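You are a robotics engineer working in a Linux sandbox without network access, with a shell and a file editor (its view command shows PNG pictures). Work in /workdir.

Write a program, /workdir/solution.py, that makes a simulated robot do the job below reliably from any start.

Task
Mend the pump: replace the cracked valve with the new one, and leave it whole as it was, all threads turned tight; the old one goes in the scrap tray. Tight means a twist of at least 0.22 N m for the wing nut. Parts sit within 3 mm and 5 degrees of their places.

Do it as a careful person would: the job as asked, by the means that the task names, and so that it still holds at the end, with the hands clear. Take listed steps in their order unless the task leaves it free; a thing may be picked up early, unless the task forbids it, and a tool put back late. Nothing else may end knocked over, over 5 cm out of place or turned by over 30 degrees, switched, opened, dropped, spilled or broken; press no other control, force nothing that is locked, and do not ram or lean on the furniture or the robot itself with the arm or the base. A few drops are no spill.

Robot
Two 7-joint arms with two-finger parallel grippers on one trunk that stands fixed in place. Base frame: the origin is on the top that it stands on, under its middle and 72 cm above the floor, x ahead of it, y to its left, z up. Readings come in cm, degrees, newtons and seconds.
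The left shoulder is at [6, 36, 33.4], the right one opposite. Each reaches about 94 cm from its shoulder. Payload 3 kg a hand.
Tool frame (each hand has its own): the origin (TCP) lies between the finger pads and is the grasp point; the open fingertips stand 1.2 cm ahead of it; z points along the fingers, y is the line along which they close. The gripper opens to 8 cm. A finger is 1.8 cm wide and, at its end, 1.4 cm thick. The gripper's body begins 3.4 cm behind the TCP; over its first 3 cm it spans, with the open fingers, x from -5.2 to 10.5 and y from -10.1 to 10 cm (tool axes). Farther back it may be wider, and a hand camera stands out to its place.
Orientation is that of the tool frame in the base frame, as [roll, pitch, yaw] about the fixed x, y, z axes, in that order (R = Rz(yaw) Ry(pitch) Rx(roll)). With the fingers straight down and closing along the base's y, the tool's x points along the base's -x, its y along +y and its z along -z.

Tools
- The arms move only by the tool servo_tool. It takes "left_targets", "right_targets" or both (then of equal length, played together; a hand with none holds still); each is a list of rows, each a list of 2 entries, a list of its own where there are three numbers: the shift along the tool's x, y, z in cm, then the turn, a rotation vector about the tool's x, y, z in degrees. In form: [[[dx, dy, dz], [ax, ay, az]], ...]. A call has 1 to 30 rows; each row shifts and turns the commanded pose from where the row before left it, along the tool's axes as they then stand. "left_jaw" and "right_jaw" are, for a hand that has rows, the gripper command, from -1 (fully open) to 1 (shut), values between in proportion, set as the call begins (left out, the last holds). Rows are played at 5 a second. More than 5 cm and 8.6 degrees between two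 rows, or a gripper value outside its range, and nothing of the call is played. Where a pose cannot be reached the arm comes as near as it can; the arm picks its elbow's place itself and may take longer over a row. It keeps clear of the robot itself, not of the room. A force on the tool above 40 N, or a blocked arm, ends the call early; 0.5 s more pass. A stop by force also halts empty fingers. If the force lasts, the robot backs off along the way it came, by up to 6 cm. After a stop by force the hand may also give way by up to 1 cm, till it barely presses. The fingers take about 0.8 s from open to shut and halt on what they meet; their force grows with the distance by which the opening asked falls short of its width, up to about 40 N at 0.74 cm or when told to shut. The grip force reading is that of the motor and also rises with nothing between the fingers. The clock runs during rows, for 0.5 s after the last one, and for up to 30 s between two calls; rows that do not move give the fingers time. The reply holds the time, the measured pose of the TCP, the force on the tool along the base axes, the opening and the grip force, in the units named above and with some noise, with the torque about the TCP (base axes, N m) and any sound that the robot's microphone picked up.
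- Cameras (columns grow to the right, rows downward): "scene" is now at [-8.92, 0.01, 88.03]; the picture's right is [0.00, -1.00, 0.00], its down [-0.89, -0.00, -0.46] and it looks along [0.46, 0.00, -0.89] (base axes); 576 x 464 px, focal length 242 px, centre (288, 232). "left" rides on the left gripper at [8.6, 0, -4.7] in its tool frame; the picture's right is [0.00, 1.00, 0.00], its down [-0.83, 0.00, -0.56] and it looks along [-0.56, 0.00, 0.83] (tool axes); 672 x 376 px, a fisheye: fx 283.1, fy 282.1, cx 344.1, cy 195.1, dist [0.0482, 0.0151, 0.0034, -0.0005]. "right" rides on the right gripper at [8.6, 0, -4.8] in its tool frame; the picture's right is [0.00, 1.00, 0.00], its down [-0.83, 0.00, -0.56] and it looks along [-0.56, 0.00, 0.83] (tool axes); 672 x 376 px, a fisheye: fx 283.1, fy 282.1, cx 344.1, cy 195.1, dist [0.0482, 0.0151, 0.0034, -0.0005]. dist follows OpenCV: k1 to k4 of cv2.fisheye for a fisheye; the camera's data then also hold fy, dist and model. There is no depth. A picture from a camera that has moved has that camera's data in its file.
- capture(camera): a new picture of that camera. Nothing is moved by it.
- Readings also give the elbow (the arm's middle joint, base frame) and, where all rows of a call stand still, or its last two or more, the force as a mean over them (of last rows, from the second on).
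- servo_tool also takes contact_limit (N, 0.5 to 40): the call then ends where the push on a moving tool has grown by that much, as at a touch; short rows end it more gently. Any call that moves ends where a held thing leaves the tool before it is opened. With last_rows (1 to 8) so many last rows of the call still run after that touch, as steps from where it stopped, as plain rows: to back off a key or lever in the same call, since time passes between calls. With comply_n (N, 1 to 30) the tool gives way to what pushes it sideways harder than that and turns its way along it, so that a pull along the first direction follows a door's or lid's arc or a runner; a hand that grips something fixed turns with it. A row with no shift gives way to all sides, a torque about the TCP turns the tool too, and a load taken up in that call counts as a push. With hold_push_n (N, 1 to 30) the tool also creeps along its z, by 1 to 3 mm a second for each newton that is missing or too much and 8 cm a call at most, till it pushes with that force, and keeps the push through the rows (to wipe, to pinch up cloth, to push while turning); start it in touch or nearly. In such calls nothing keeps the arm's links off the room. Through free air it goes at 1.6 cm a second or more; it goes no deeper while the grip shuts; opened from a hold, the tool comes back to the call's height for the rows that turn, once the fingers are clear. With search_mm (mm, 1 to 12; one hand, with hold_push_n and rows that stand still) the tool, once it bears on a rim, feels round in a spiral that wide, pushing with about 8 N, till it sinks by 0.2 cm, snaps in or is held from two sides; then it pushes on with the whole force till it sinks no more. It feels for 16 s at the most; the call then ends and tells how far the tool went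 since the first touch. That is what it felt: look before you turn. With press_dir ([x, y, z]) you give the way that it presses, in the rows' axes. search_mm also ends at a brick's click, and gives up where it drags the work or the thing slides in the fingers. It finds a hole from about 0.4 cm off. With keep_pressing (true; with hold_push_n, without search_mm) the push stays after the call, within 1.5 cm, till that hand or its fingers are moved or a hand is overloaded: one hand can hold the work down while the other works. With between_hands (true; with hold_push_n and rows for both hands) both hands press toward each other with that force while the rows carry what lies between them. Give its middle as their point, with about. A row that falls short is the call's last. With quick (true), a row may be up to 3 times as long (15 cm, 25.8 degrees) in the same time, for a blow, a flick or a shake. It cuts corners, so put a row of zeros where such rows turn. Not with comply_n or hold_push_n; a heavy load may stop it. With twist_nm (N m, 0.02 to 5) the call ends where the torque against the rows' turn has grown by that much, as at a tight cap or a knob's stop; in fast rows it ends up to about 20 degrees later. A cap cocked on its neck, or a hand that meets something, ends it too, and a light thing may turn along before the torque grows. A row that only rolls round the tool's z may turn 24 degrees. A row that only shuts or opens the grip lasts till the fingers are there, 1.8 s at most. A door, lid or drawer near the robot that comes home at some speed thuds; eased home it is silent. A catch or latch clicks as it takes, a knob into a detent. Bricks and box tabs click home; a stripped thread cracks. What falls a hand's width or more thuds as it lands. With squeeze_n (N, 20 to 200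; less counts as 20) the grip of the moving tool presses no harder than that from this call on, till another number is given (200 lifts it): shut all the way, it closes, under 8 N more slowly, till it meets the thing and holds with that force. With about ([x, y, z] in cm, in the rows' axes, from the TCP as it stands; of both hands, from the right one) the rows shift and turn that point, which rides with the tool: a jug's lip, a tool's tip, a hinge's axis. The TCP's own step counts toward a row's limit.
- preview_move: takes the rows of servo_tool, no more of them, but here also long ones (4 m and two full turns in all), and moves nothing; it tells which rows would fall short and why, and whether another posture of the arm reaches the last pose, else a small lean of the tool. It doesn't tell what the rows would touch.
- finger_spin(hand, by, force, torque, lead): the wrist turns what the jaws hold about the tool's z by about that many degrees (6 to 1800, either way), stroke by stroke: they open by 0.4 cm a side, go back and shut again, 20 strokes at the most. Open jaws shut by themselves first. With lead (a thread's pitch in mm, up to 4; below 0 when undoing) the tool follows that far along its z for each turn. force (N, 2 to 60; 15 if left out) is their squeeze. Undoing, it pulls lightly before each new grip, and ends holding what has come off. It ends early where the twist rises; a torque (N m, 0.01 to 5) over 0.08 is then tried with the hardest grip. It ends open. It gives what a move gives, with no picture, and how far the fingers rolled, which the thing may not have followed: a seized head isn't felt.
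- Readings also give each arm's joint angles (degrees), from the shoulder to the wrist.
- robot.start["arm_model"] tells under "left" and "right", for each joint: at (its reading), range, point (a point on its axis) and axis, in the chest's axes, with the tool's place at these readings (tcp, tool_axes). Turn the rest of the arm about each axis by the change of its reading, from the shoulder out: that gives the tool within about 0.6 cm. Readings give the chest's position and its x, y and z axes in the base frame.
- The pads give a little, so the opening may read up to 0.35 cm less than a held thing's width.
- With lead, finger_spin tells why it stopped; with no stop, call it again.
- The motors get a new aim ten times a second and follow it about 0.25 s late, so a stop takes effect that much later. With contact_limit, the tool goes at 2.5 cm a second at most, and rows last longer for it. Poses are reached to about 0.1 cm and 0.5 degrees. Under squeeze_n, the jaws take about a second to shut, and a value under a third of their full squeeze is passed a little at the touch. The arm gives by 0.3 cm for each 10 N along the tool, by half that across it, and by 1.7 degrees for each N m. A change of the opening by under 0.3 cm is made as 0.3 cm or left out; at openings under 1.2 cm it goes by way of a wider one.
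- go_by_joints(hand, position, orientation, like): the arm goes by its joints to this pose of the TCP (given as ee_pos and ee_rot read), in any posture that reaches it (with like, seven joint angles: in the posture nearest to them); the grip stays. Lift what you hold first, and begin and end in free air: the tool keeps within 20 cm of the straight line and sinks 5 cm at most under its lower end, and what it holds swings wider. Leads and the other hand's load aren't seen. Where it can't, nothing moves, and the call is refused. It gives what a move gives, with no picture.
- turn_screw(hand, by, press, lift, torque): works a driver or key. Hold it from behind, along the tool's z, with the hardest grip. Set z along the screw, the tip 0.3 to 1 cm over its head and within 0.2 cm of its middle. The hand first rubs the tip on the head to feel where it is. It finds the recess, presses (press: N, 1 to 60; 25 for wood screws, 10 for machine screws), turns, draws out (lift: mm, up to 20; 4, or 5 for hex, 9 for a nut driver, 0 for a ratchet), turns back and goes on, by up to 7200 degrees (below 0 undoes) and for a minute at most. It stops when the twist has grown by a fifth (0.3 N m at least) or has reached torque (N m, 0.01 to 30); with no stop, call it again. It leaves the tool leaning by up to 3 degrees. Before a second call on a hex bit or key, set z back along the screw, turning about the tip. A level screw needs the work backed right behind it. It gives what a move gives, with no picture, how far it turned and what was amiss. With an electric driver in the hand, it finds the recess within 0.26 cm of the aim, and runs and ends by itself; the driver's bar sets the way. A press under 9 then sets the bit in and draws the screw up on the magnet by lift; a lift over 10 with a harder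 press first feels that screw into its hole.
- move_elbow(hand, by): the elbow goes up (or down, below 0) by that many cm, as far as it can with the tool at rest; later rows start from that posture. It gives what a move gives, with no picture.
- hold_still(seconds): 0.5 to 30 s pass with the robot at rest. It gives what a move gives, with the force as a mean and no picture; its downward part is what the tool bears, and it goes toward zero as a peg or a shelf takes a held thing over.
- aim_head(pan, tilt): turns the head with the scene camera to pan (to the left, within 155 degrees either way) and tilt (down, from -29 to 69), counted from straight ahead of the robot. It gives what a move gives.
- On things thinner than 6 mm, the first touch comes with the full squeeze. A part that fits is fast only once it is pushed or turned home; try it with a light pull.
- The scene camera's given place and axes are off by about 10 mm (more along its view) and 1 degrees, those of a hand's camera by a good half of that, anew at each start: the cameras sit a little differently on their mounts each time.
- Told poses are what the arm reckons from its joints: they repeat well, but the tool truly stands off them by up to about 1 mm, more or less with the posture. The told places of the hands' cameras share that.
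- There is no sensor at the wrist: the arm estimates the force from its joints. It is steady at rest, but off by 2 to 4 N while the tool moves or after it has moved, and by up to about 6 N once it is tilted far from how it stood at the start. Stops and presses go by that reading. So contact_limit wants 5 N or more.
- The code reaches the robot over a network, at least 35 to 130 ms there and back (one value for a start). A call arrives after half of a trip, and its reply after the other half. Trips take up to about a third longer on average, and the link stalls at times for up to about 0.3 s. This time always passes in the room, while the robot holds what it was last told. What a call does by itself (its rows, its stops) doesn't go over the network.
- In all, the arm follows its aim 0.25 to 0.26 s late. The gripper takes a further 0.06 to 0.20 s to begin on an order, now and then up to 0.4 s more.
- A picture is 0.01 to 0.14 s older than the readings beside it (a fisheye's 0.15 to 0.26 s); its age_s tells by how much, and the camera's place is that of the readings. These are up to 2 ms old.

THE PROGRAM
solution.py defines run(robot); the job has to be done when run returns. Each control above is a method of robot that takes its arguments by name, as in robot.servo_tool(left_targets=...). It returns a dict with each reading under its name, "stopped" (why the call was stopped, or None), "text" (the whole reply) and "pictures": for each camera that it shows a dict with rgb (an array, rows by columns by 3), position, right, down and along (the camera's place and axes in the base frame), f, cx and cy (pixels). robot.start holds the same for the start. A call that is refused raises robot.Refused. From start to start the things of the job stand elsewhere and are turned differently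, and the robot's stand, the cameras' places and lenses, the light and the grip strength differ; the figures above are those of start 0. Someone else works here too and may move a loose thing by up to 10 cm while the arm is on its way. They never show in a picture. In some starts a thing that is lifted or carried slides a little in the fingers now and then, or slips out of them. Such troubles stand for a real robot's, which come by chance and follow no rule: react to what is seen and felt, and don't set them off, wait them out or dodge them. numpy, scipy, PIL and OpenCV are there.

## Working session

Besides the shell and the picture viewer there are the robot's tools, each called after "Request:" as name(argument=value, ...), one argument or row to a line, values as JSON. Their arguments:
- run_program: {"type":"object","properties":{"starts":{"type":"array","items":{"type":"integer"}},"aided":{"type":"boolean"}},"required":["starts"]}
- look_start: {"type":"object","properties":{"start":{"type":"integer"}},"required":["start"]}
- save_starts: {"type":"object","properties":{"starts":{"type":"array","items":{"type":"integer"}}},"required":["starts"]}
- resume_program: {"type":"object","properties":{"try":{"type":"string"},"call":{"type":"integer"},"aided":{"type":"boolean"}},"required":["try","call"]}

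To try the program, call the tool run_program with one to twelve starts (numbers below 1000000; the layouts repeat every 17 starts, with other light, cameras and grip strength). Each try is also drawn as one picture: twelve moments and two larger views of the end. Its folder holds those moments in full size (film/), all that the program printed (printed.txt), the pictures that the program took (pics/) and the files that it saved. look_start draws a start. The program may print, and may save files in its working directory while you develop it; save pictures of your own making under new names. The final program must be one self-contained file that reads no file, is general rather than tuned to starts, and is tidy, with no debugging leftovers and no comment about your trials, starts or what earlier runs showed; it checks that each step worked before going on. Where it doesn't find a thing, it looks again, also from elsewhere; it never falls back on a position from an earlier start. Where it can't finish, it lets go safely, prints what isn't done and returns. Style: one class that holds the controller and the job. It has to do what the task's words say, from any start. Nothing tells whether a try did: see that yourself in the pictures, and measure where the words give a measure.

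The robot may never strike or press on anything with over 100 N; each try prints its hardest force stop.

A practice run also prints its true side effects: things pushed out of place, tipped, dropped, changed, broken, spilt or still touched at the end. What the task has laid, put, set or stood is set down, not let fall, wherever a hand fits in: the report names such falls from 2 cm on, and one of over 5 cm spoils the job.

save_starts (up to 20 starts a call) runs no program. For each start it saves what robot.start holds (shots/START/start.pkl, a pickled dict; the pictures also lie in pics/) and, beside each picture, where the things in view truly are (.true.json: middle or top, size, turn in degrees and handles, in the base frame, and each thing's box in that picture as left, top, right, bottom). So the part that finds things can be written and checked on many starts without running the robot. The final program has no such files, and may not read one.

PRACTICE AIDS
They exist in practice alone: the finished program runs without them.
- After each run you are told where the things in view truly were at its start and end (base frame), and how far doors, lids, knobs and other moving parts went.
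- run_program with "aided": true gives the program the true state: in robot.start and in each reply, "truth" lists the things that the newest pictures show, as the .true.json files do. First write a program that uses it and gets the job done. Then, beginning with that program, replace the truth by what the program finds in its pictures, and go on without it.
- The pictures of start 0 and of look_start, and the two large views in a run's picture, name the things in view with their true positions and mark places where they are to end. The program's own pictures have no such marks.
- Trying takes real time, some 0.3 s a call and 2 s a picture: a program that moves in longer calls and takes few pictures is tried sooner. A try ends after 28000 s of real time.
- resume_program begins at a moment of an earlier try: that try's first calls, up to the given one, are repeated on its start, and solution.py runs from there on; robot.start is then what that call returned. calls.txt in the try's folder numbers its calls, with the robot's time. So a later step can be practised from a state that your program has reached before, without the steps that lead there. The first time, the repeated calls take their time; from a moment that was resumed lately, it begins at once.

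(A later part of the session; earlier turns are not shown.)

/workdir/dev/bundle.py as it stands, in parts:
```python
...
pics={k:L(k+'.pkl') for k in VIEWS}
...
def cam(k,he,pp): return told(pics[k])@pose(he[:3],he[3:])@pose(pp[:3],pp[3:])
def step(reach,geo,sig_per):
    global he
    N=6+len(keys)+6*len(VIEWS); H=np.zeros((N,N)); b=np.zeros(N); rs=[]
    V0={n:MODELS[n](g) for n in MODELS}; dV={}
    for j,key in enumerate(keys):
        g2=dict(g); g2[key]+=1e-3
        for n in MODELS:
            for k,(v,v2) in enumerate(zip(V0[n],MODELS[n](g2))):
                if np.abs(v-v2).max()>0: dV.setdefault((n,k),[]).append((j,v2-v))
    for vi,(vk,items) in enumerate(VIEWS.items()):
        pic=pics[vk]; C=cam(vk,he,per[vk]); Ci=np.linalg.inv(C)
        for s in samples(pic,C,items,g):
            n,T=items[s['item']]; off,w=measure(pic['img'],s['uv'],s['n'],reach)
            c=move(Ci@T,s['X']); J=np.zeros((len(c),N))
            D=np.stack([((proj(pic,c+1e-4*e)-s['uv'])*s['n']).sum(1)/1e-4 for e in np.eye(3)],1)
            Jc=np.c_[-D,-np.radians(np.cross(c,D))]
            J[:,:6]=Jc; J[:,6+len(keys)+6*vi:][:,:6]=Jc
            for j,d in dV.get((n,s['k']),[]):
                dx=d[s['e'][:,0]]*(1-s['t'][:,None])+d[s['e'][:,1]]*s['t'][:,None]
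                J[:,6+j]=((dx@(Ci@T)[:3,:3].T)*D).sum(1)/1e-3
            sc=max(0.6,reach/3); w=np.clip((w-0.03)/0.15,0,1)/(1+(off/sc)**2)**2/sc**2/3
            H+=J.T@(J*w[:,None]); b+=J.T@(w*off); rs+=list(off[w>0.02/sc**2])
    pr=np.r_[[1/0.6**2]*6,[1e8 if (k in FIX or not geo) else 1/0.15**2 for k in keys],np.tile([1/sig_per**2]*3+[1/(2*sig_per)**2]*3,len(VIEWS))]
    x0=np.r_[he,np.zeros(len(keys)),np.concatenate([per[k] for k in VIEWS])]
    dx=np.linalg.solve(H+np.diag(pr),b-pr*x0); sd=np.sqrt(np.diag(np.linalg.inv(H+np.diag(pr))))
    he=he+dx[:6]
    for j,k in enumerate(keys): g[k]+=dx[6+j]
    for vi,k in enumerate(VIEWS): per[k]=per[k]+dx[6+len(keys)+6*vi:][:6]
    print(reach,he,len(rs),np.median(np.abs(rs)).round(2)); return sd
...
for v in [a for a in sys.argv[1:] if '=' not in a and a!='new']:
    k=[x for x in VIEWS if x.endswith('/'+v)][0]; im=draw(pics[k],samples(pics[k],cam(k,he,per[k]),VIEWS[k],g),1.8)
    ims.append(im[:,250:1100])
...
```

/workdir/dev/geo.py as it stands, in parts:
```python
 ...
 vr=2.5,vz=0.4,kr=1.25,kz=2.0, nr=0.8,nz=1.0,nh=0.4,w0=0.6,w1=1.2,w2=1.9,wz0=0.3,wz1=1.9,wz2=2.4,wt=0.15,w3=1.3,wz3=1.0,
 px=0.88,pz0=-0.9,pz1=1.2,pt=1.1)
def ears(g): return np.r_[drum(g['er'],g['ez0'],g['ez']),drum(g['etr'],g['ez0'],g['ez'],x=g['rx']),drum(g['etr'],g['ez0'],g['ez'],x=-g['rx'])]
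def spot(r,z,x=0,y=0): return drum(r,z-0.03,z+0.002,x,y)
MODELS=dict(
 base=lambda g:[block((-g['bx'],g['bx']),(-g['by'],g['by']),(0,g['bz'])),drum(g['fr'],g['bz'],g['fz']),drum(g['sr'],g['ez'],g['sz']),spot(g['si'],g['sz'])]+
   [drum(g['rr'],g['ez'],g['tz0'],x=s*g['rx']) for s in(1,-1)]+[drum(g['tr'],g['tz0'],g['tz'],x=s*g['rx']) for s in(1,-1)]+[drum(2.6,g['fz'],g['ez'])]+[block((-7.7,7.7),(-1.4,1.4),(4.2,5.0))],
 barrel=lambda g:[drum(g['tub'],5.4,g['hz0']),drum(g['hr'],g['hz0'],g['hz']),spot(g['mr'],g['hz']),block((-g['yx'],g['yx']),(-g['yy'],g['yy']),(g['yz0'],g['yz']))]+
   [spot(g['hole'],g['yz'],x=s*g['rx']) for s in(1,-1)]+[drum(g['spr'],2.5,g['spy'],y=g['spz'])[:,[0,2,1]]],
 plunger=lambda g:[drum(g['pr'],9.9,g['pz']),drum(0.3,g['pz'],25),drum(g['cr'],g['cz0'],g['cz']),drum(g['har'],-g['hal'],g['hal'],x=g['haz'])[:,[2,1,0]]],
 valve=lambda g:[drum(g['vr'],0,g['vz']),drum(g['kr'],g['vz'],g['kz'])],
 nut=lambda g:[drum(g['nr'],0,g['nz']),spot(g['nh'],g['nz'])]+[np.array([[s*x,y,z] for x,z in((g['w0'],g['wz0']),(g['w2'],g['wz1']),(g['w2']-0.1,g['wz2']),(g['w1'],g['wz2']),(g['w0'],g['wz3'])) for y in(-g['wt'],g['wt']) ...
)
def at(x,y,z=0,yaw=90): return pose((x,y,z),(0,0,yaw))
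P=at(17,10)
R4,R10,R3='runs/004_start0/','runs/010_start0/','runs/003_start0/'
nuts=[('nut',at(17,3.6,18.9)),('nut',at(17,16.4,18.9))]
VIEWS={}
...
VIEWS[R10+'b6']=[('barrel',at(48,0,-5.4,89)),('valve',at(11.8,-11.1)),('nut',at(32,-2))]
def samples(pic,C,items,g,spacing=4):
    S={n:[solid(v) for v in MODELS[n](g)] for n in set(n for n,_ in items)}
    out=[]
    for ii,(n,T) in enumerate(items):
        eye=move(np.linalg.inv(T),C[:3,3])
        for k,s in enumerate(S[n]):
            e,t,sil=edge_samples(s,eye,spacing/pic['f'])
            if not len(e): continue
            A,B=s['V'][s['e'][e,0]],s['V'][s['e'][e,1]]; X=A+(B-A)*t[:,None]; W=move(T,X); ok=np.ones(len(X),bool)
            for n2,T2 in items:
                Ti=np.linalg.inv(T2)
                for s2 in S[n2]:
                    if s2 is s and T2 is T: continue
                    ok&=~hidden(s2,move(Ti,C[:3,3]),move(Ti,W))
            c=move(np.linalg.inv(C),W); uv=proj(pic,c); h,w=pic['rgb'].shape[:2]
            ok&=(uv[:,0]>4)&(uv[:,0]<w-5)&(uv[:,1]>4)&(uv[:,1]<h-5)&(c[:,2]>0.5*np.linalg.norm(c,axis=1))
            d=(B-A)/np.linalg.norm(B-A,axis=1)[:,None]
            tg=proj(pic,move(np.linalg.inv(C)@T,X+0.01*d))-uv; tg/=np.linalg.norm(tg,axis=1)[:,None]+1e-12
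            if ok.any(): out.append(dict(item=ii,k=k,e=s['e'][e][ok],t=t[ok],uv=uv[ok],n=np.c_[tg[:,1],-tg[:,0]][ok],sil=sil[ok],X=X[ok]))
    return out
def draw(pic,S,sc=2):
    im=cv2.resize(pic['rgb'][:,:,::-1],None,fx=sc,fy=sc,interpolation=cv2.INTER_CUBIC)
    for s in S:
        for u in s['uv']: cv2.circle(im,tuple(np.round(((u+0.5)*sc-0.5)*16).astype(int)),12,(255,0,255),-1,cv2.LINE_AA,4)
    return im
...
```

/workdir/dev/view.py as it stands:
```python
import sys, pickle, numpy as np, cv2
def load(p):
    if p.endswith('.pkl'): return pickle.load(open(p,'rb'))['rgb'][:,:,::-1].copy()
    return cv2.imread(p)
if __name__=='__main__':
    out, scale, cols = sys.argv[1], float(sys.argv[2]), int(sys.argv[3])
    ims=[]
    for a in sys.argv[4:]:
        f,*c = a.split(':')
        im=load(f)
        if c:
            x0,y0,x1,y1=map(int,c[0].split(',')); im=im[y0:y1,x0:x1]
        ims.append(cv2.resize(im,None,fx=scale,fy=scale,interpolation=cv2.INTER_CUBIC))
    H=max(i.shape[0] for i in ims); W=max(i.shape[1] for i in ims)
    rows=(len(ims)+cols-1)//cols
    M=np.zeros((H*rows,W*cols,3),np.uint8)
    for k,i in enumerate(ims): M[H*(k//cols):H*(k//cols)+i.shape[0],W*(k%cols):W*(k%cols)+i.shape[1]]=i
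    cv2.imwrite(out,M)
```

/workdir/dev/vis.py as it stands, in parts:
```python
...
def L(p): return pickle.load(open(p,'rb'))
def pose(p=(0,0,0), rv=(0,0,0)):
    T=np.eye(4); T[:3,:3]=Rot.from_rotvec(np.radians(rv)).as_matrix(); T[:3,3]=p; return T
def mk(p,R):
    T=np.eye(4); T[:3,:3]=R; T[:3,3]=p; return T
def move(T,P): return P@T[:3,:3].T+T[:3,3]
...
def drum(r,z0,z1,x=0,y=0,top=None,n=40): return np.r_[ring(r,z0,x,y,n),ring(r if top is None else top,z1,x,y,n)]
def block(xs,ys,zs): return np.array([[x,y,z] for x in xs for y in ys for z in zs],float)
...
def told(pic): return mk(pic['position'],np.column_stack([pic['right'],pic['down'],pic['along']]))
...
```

View /tmp/a.png

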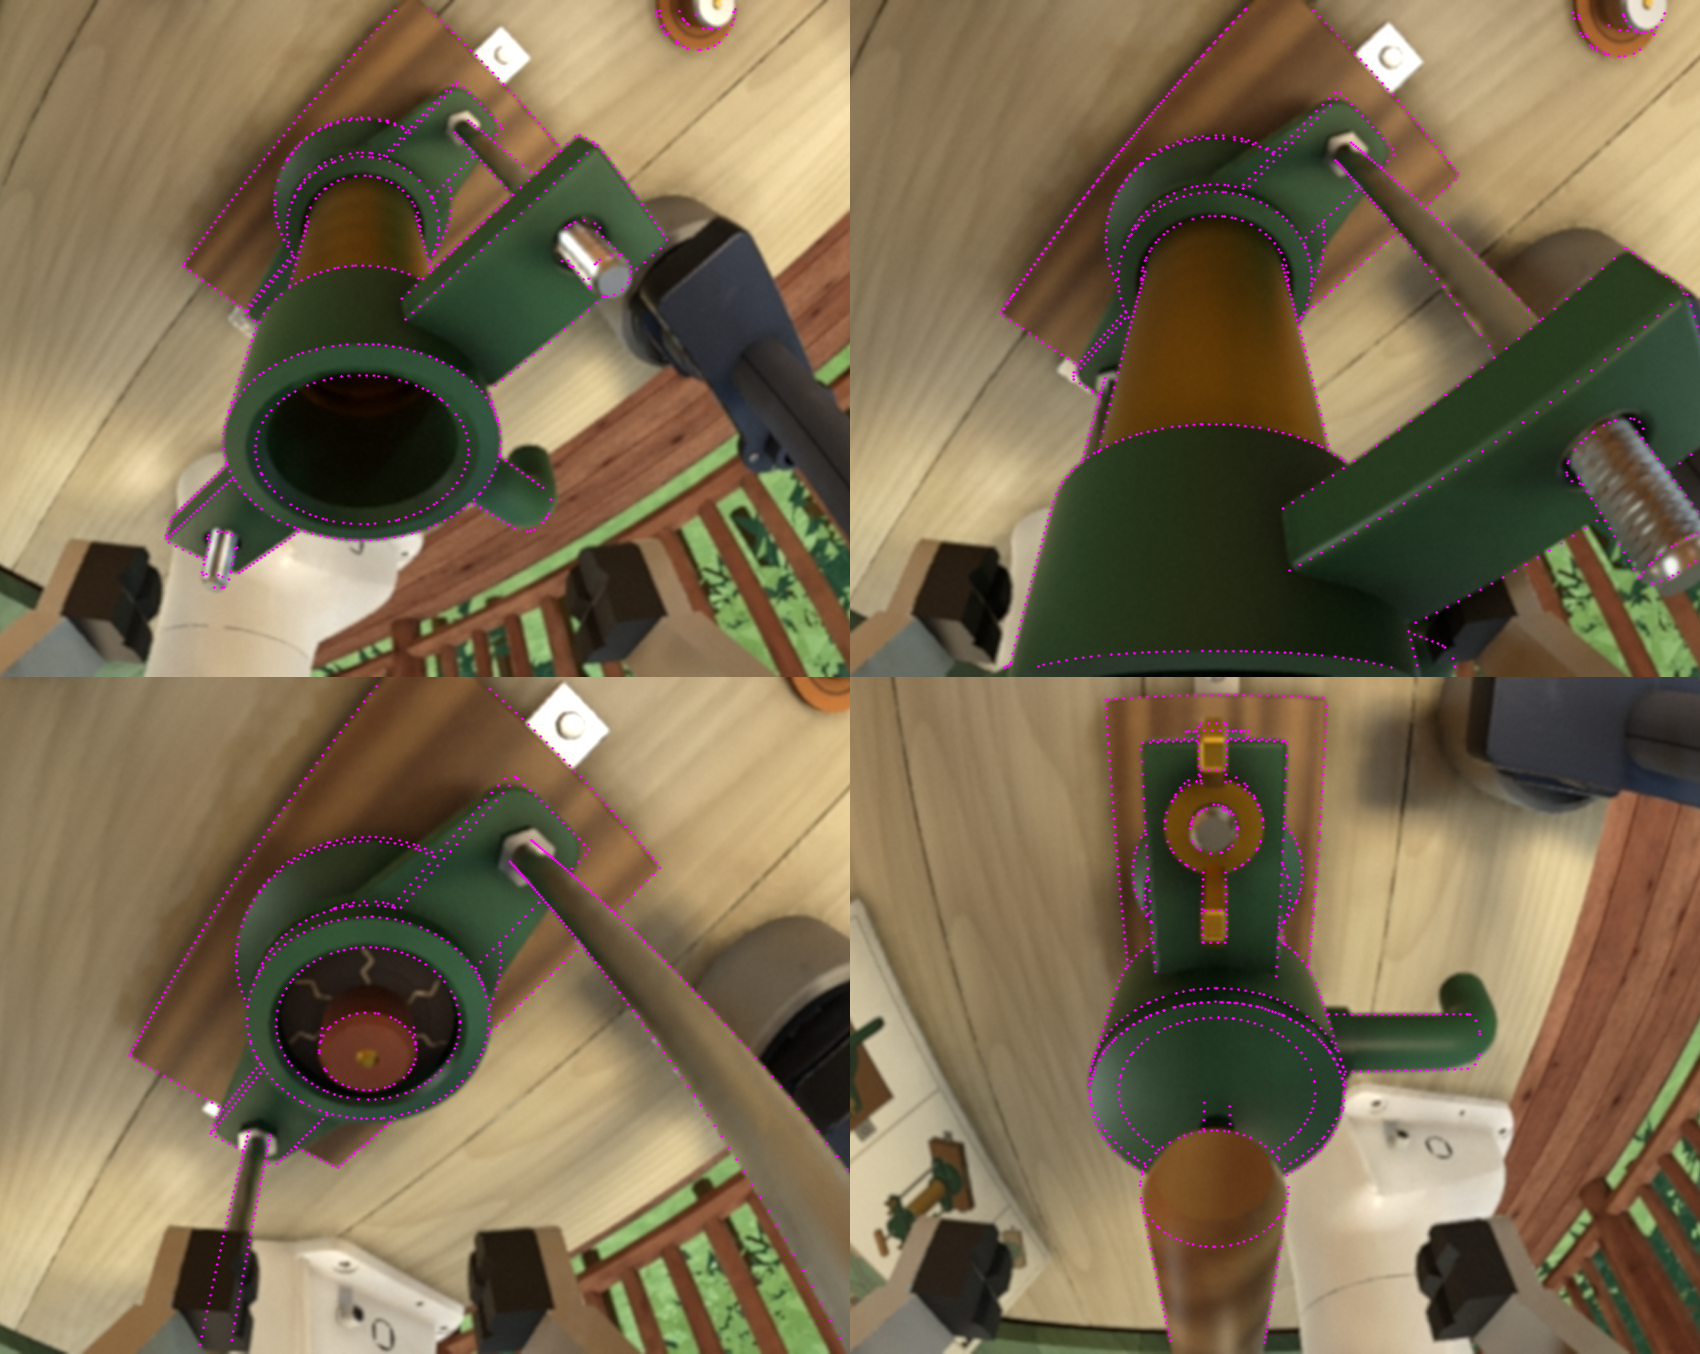

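```bash
cd /workdir; R=runs/010_start0; python3 dev/view.py /tmp/a.png 4 1 $R/nside0.pkl:110,270,560,376 $R/set0a.pkl:110,270,560,376 $R/n0g.pkl:110,270,560,376
```

```text
(no output)
```

View /tmp/a.png

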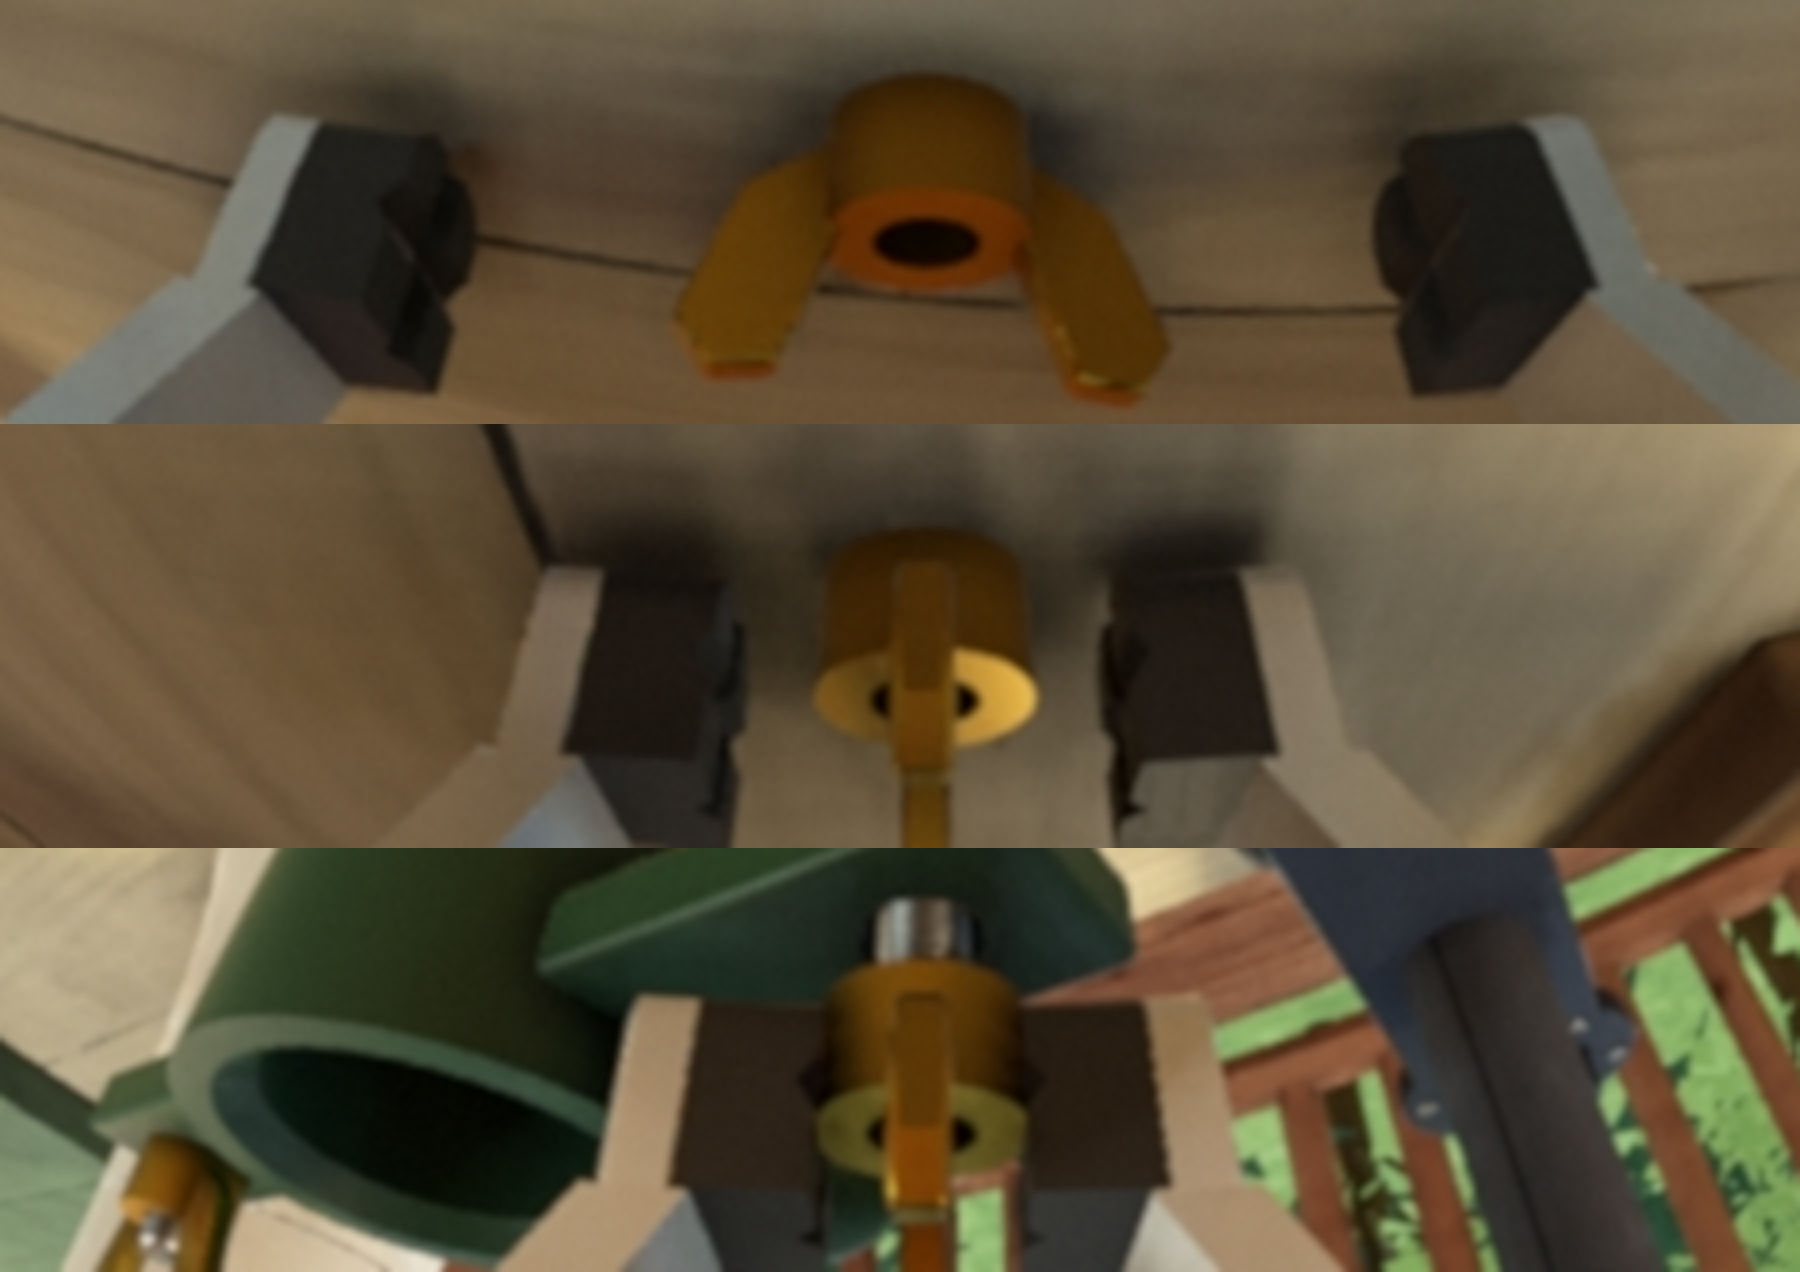

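```bash
cd /workdir; python3 - <<'E'
import sys; sys.path.insert(0,'dev')
from vis import *
for n in ['004_start0/p3','004_start0/p4','004_start0/p5','004_start0/p2_37','004_start0/p2_40','010_start0/b6','010_start0/s6','003_start0/top0']:
    p=L('runs/'+n+'.pkl'); print(n,p['tool'][0],[(t['name'],t.get('centre'),t['size'],t['yaw'],t.get('tilt')) for t in p['truth'] if t['name'] in('pump plunger','scrap tray','leaflet')])
E
python3 - <<'E'
import re
s=open('/workdir/dev/geo.py').read()
s=s.replace("px=0.88,pz0=-0.9,pz1=1.2,pt=1.1)","px=0.88,pz0=-0.7,pz1=1.15,pt=1.0,pb=1.4,p0=0.0,w4=1.5,wz4=0.95,cb=0.3,hr2=2.2,ring0=0.95,ring1=1.4,tx=6,ty=5,th=2.2,tc=1.0,ey=3.2,ex=7.7,ey2=1.1,ex2=7.2,ey3=0.6,czb=20.0)")
s=s.replace("[block((-7.7,7.7),(-1.4,1.4),(4.2,5.0))]","[np.array([[a*x,b*y,z] for x,y in((1.2,g['ey']),(g['ex2'],g['ey2']),(g['ex'],g['ey3'])) for a in(1,-1) for b in(1,-1) for z in(g['ez0'],g['ez'])])]")
s=s.replace("drum(g['cr'],g['cz0'],g['cz'])","drum(g['cr'],19.9,g['cz'])")
s=s.replace("((g['w0'],g['wz0']),(g['w2'],g['wz1']),(g['w2']-0.1,g['wz2']),(g['w1'],g['wz2']),(g['w0'],g['wz3']))","((0.75,g['wz0']),(g['w4'],g['wz4']),(g['w2'],g['wz1']),(g['w3'],g['wz2']),(g['w1'],g['wz2']),(0.75,g['wz3']))")
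s=s.replace("MODELS=dict(","""MODELS=dict(
 finger=lambda g:[block((-g['px'],g['px']),(g['p0'],g['pt']),(g['pz0'],g['pz1'])),block((-g['px'],g['px']),(g['pt'],g['pb']),(g['pz0'],g['pz1']))],
 tray=lambda g:[np.vstack([drum(g['tc'],0,g['th'],a*(g['tx']-g['tc']),b*(g['ty']-g['tc']),n=24) for a in(1,-1) for b in(1,-1)])],""")
s=s.replace("def samples(","""TRAY=[('tray',at(21.5,-23,0,TY))]
VIEWS[R4+'p4']=[('plunger',at(*PL,-9.9)),('valve',at(11.8,-11.1)),('base',P),('barrel',P)]+TRAY
VIEWS[R4+'p5']=[('plunger',at(*PL,-9.9)),('valve',at(11.8,-11.1))]+TRAY
for k in (R10+'s6',R10+'b6',R3+'top0'): VIEWS[k]=VIEWS[k]+TRAY
VIEWS[R10+'b6']+=[('plunger',at(42.1,-20,-9.9))]
WID={k:8.0 for k in VIEWS}; WID.update({R10+k:w for k,w in dict(s2=4,s3=4,s7=4.98,s8=4.98,s6=4.98,set0=3,set0a=3,set1=3).items()})
def samples(""").replace("R4,R10,R3=","TY=0;PL=(0,0)\nR4,R10,R3=")
open('/workdir/dev/geo.py','w').write(s)
E
```

```text
004_start0/p3 [ 35.01 -10.    15.74] [('pump plunger', [34.7, -10.0, 8.2], [7.2, 6.0, 16.1], -90.0, 3), ('scrap tray', [21.5, -23.0, 1.1], [12.0, 10.0, 2.2], -92.0, 0), ('leaflet', [47.8, 32.5, 13.3], [42.0, 19.3, 26.5], -83.0, 0)]
004_start0/p4 [ 34.98 -10.    24.99] [('pump plunger', [34.3, -10.0, 8.1], [7.2, 6.0, 16.1], -90.0, 0), ('scrap tray', [21.5, -23.0, 1.1], [12.0, 10.0, 2.2], -92.0, 0), ('leaflet', [47.8, 32.5, 13.3], [42.0, 19.3, 26.5], -83.0, 0)]
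004_start0/p5 [ 34.97 -19.98  12.06] [('pump plunger', [34.3, -10.0, 8.1], [7.2, 6.0, 16.1], -90.0, 0), ('scrap tray', [21.5, -23.0, 1.1], [12.0, 10.0, 2.2], -92.0, 0), ('leaflet', [47.8, 32.5, 13.3], [42.0, 19.3, 26.5], -83.0, 0)]
004_start0/p2_37 [16.95 10.07 37.  ] [('pump plunger', [17.0, 10.0, 29.7], [7.2, 6.0, 16.1], -90.0, 1), ('leaflet', [47.8, 32.5, 13.3], [42.0, 19.3, 26.5], -83.0, 0)]
004_start0/p2_40 [17.   10.04 40.04] [('pump plunger', [17.0, 10.0, 32.8], [7.2, 6.0, 16.1], -90.0, 0), ('leaflet', [47.8, 32.5, 13.3], [42.0, 19.3, 26.5], -83.0, 0)]
010_start0/b6 [47.98 -0.01 21.97] [('pump plunger', [42.1, -20.0, 8.1], [7.2, 6.0, 16.1], -90.0, 0), ('leaflet', [47.8, 32.5, 13.3], [42.0, 19.3, 26.5], -83.0, 0), ('scrap tray', [21.5, -23.0, 1.1], [12.0, 10.0, 2.2], -92.0, 0)]
010_start0/s6 [ 27.97 -10.11   5.8 ] [('pump plunger', [42.1, -20.0, 8.1], [7.2, 6.0, 16.1], -90.0, 0), ('scrap tray', [21.5, -23.0, 1.1], [12.0, 10.0, 2.2], -92.0, 0), ('leaflet', [47.8, 32.5, 13.3], [42.0, 19.3, 26.5], -83.0, 0)]
003_start0/top0 [19.92 10.02 34.06] [('pump plunger', [17.0, 10.0, 17.9], [7.2, 6.0, 16.1], -90.0, 0), ('leaflet', [47.8, 32.5, 13.3], [42.0, 19.3, 26.5], -83.0, 0)]
```

```bash
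cd /workdir; sed -i 's/^TY=0;PL=(0,0)/TY=-92;PL=(34.3,-10)/' dev/geo.py; python3 - <<'E'
s=open('/workdir/dev/bundle.py').read()
s=s.replace("def step(","""def full(k):
    tool=mk(*pics[k]['tool']); T=cam(k,he,per[k])@np.linalg.inv(cam(k,he,np.zeros(6)))@tool
    return VIEWS[k]+[('finger',T@pose(rv=(0,0,a))@pose((0,WID[k]/2,0))) for a in(0,180)]
def step(""")
s=s.replace("pic=pics[vk]; C=","items=full(vk); pic=pics[vk]; C=").replace("J[:,6+len(keys)+6*vi:][:,:6]=Jc","J[:,6+len(keys)+6*vi:][:,:6]=Jc*(n!='finger')").replace("VIEWS[k],g),1.8","full(k),g),1.8")
s=s.replace("'hz']","'hz','px']")
open('/workdir/dev/bundle.py','w').write(s)
E
python3 dev/bundle.py cz=20.3 pz0=-0.7 pt=1.0 wz0=0.45 w1=1.15 w3=1.65 w2=1.9 wz1=1.9 wz2=2.4 wz3=1.2 pr=2.1 pz=11.1 p4 p5 s6 nside0 | tail -3
```

```text
3 [ 0.07 -0.29  0.99  0.04  0.22  0.14] 15231 0.39
bx=9.46 by=5.46 bz=1.73 fr=4.58 fz=2.30 ez0=4.27? ez=4.96 er=3.30? etr=1.30? sr=3.45 sz=5.83 si=2.61 rx=6.40 rr=0.39 tr=0.40 tz0=17.54? tz=20.33 br0=1.05? br1=1.45? tub=2.50 hr=3.08 hz0=16.41 hz=19.90 mr=2.35 yx=7.85 yy=1.36 yz0=17.98 yz=18.90 hole=0.51 spr=0.81 spz=17.61 spy=7.40? pr=2.12 pz=11.42? cr=2.99 cz0=20.29? cz=20.27 hal=3.33 har=0.90 haz=25.05 vr=2.50 vz=0.40 kr=1.29 kz=1.91 nr=0.85 nz=1.10 nh=0.40 w0=0.73? w1=1.13 w2=1.89 wz0=0.29? wz1=1.98 wz2=2.33 wt=0.19 w3=1.63 wz3=1.13? px=0.88 pz0=-0.59 pz1=1.18 pt=0.93 pb=1.43 p0=0.02 w4=1.47? wz4=0.78? cb=0.30? hr2=2.20? ring0=0.95? ring1=1.40? tx=5.96 ty=4.84 th=2.09 tc=0.91? ey=3.03 ex=7.74 ey2=1.29 ex2=7.36? ey3=0.80? czb=20.00?
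per-view rms [0.02 0.01 0.01 0.02 0.02 0.02]
```

View /tmp/a.png

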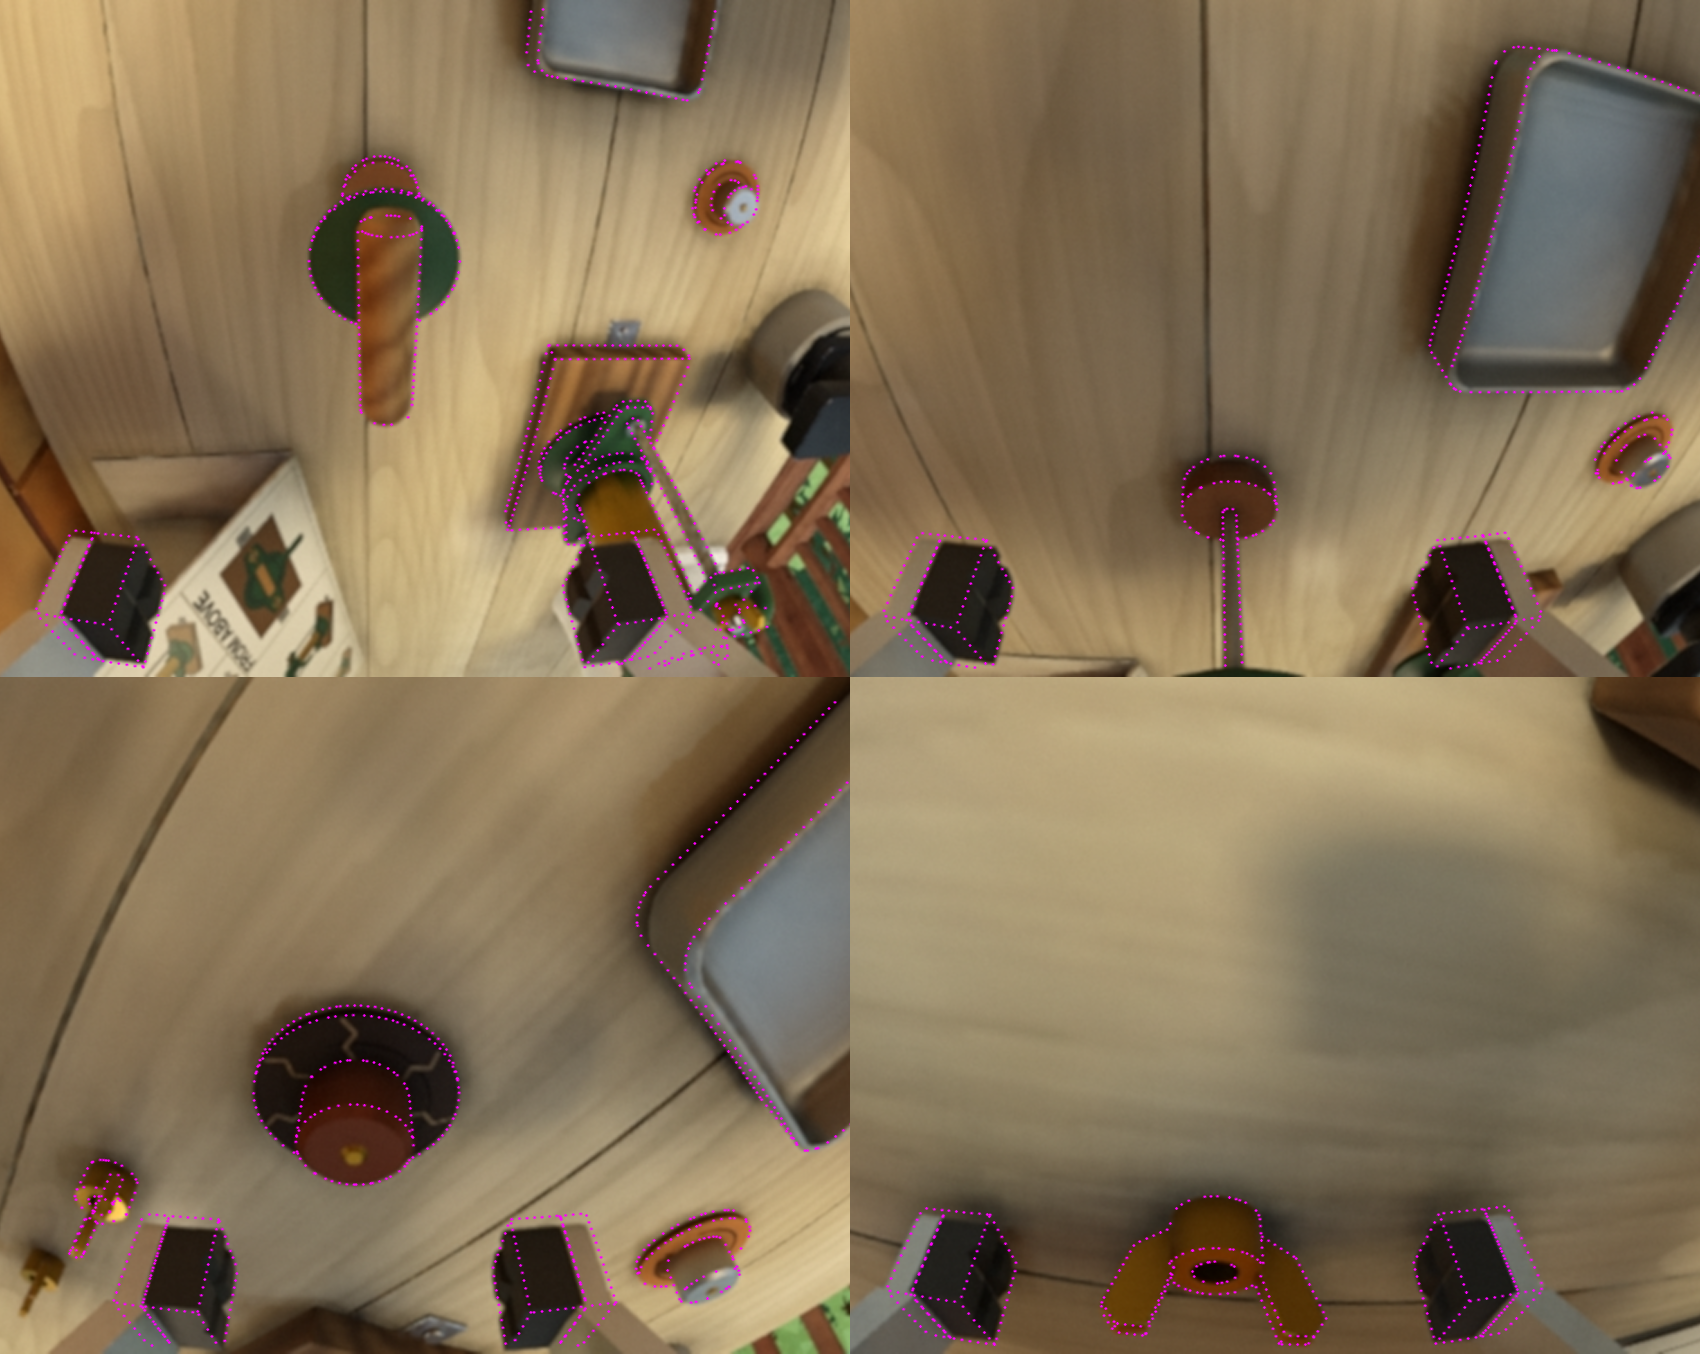

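```bash
cd /workdir
cat > /tmp/m.py <<'E'
import sys; sys.path.insert(0,'/workdir/dev')
from geo import *
g,he,per=L('/tmp/b.pkl')
d=np.array([-15,0,74.]); a=np.degrees(np.arctan2(-15,74))
MODELS['mast']=lambda g:[drum(5.0,0,5.5),drum(3.8,5.5,9),block((-9,6.5),(-2.5,2.5),(9,11.5)),move(pose((-1,0,11),(0,a,0)),drum(2,0,75))]
ims=[]
for k in [R4+'p8',R10+'b1',R10+'s1',R10+'n0d',R4+'p4',R3+'top2']:
    pic=L(k+'.pkl'); im=draw(pic,samples(pic,told(pic)@pose(he[:3],he[3:]),[('mast',np.eye(4))],g),2)
    ims.append(im[:600,700:1344])
cv2.imwrite('/tmp/a.png',np.vstack([np.hstack(ims[i:i+3]) for i in range(0,len(ims),3)]))
E
python3 /tmp/m.py
```

```text
(no output)
```

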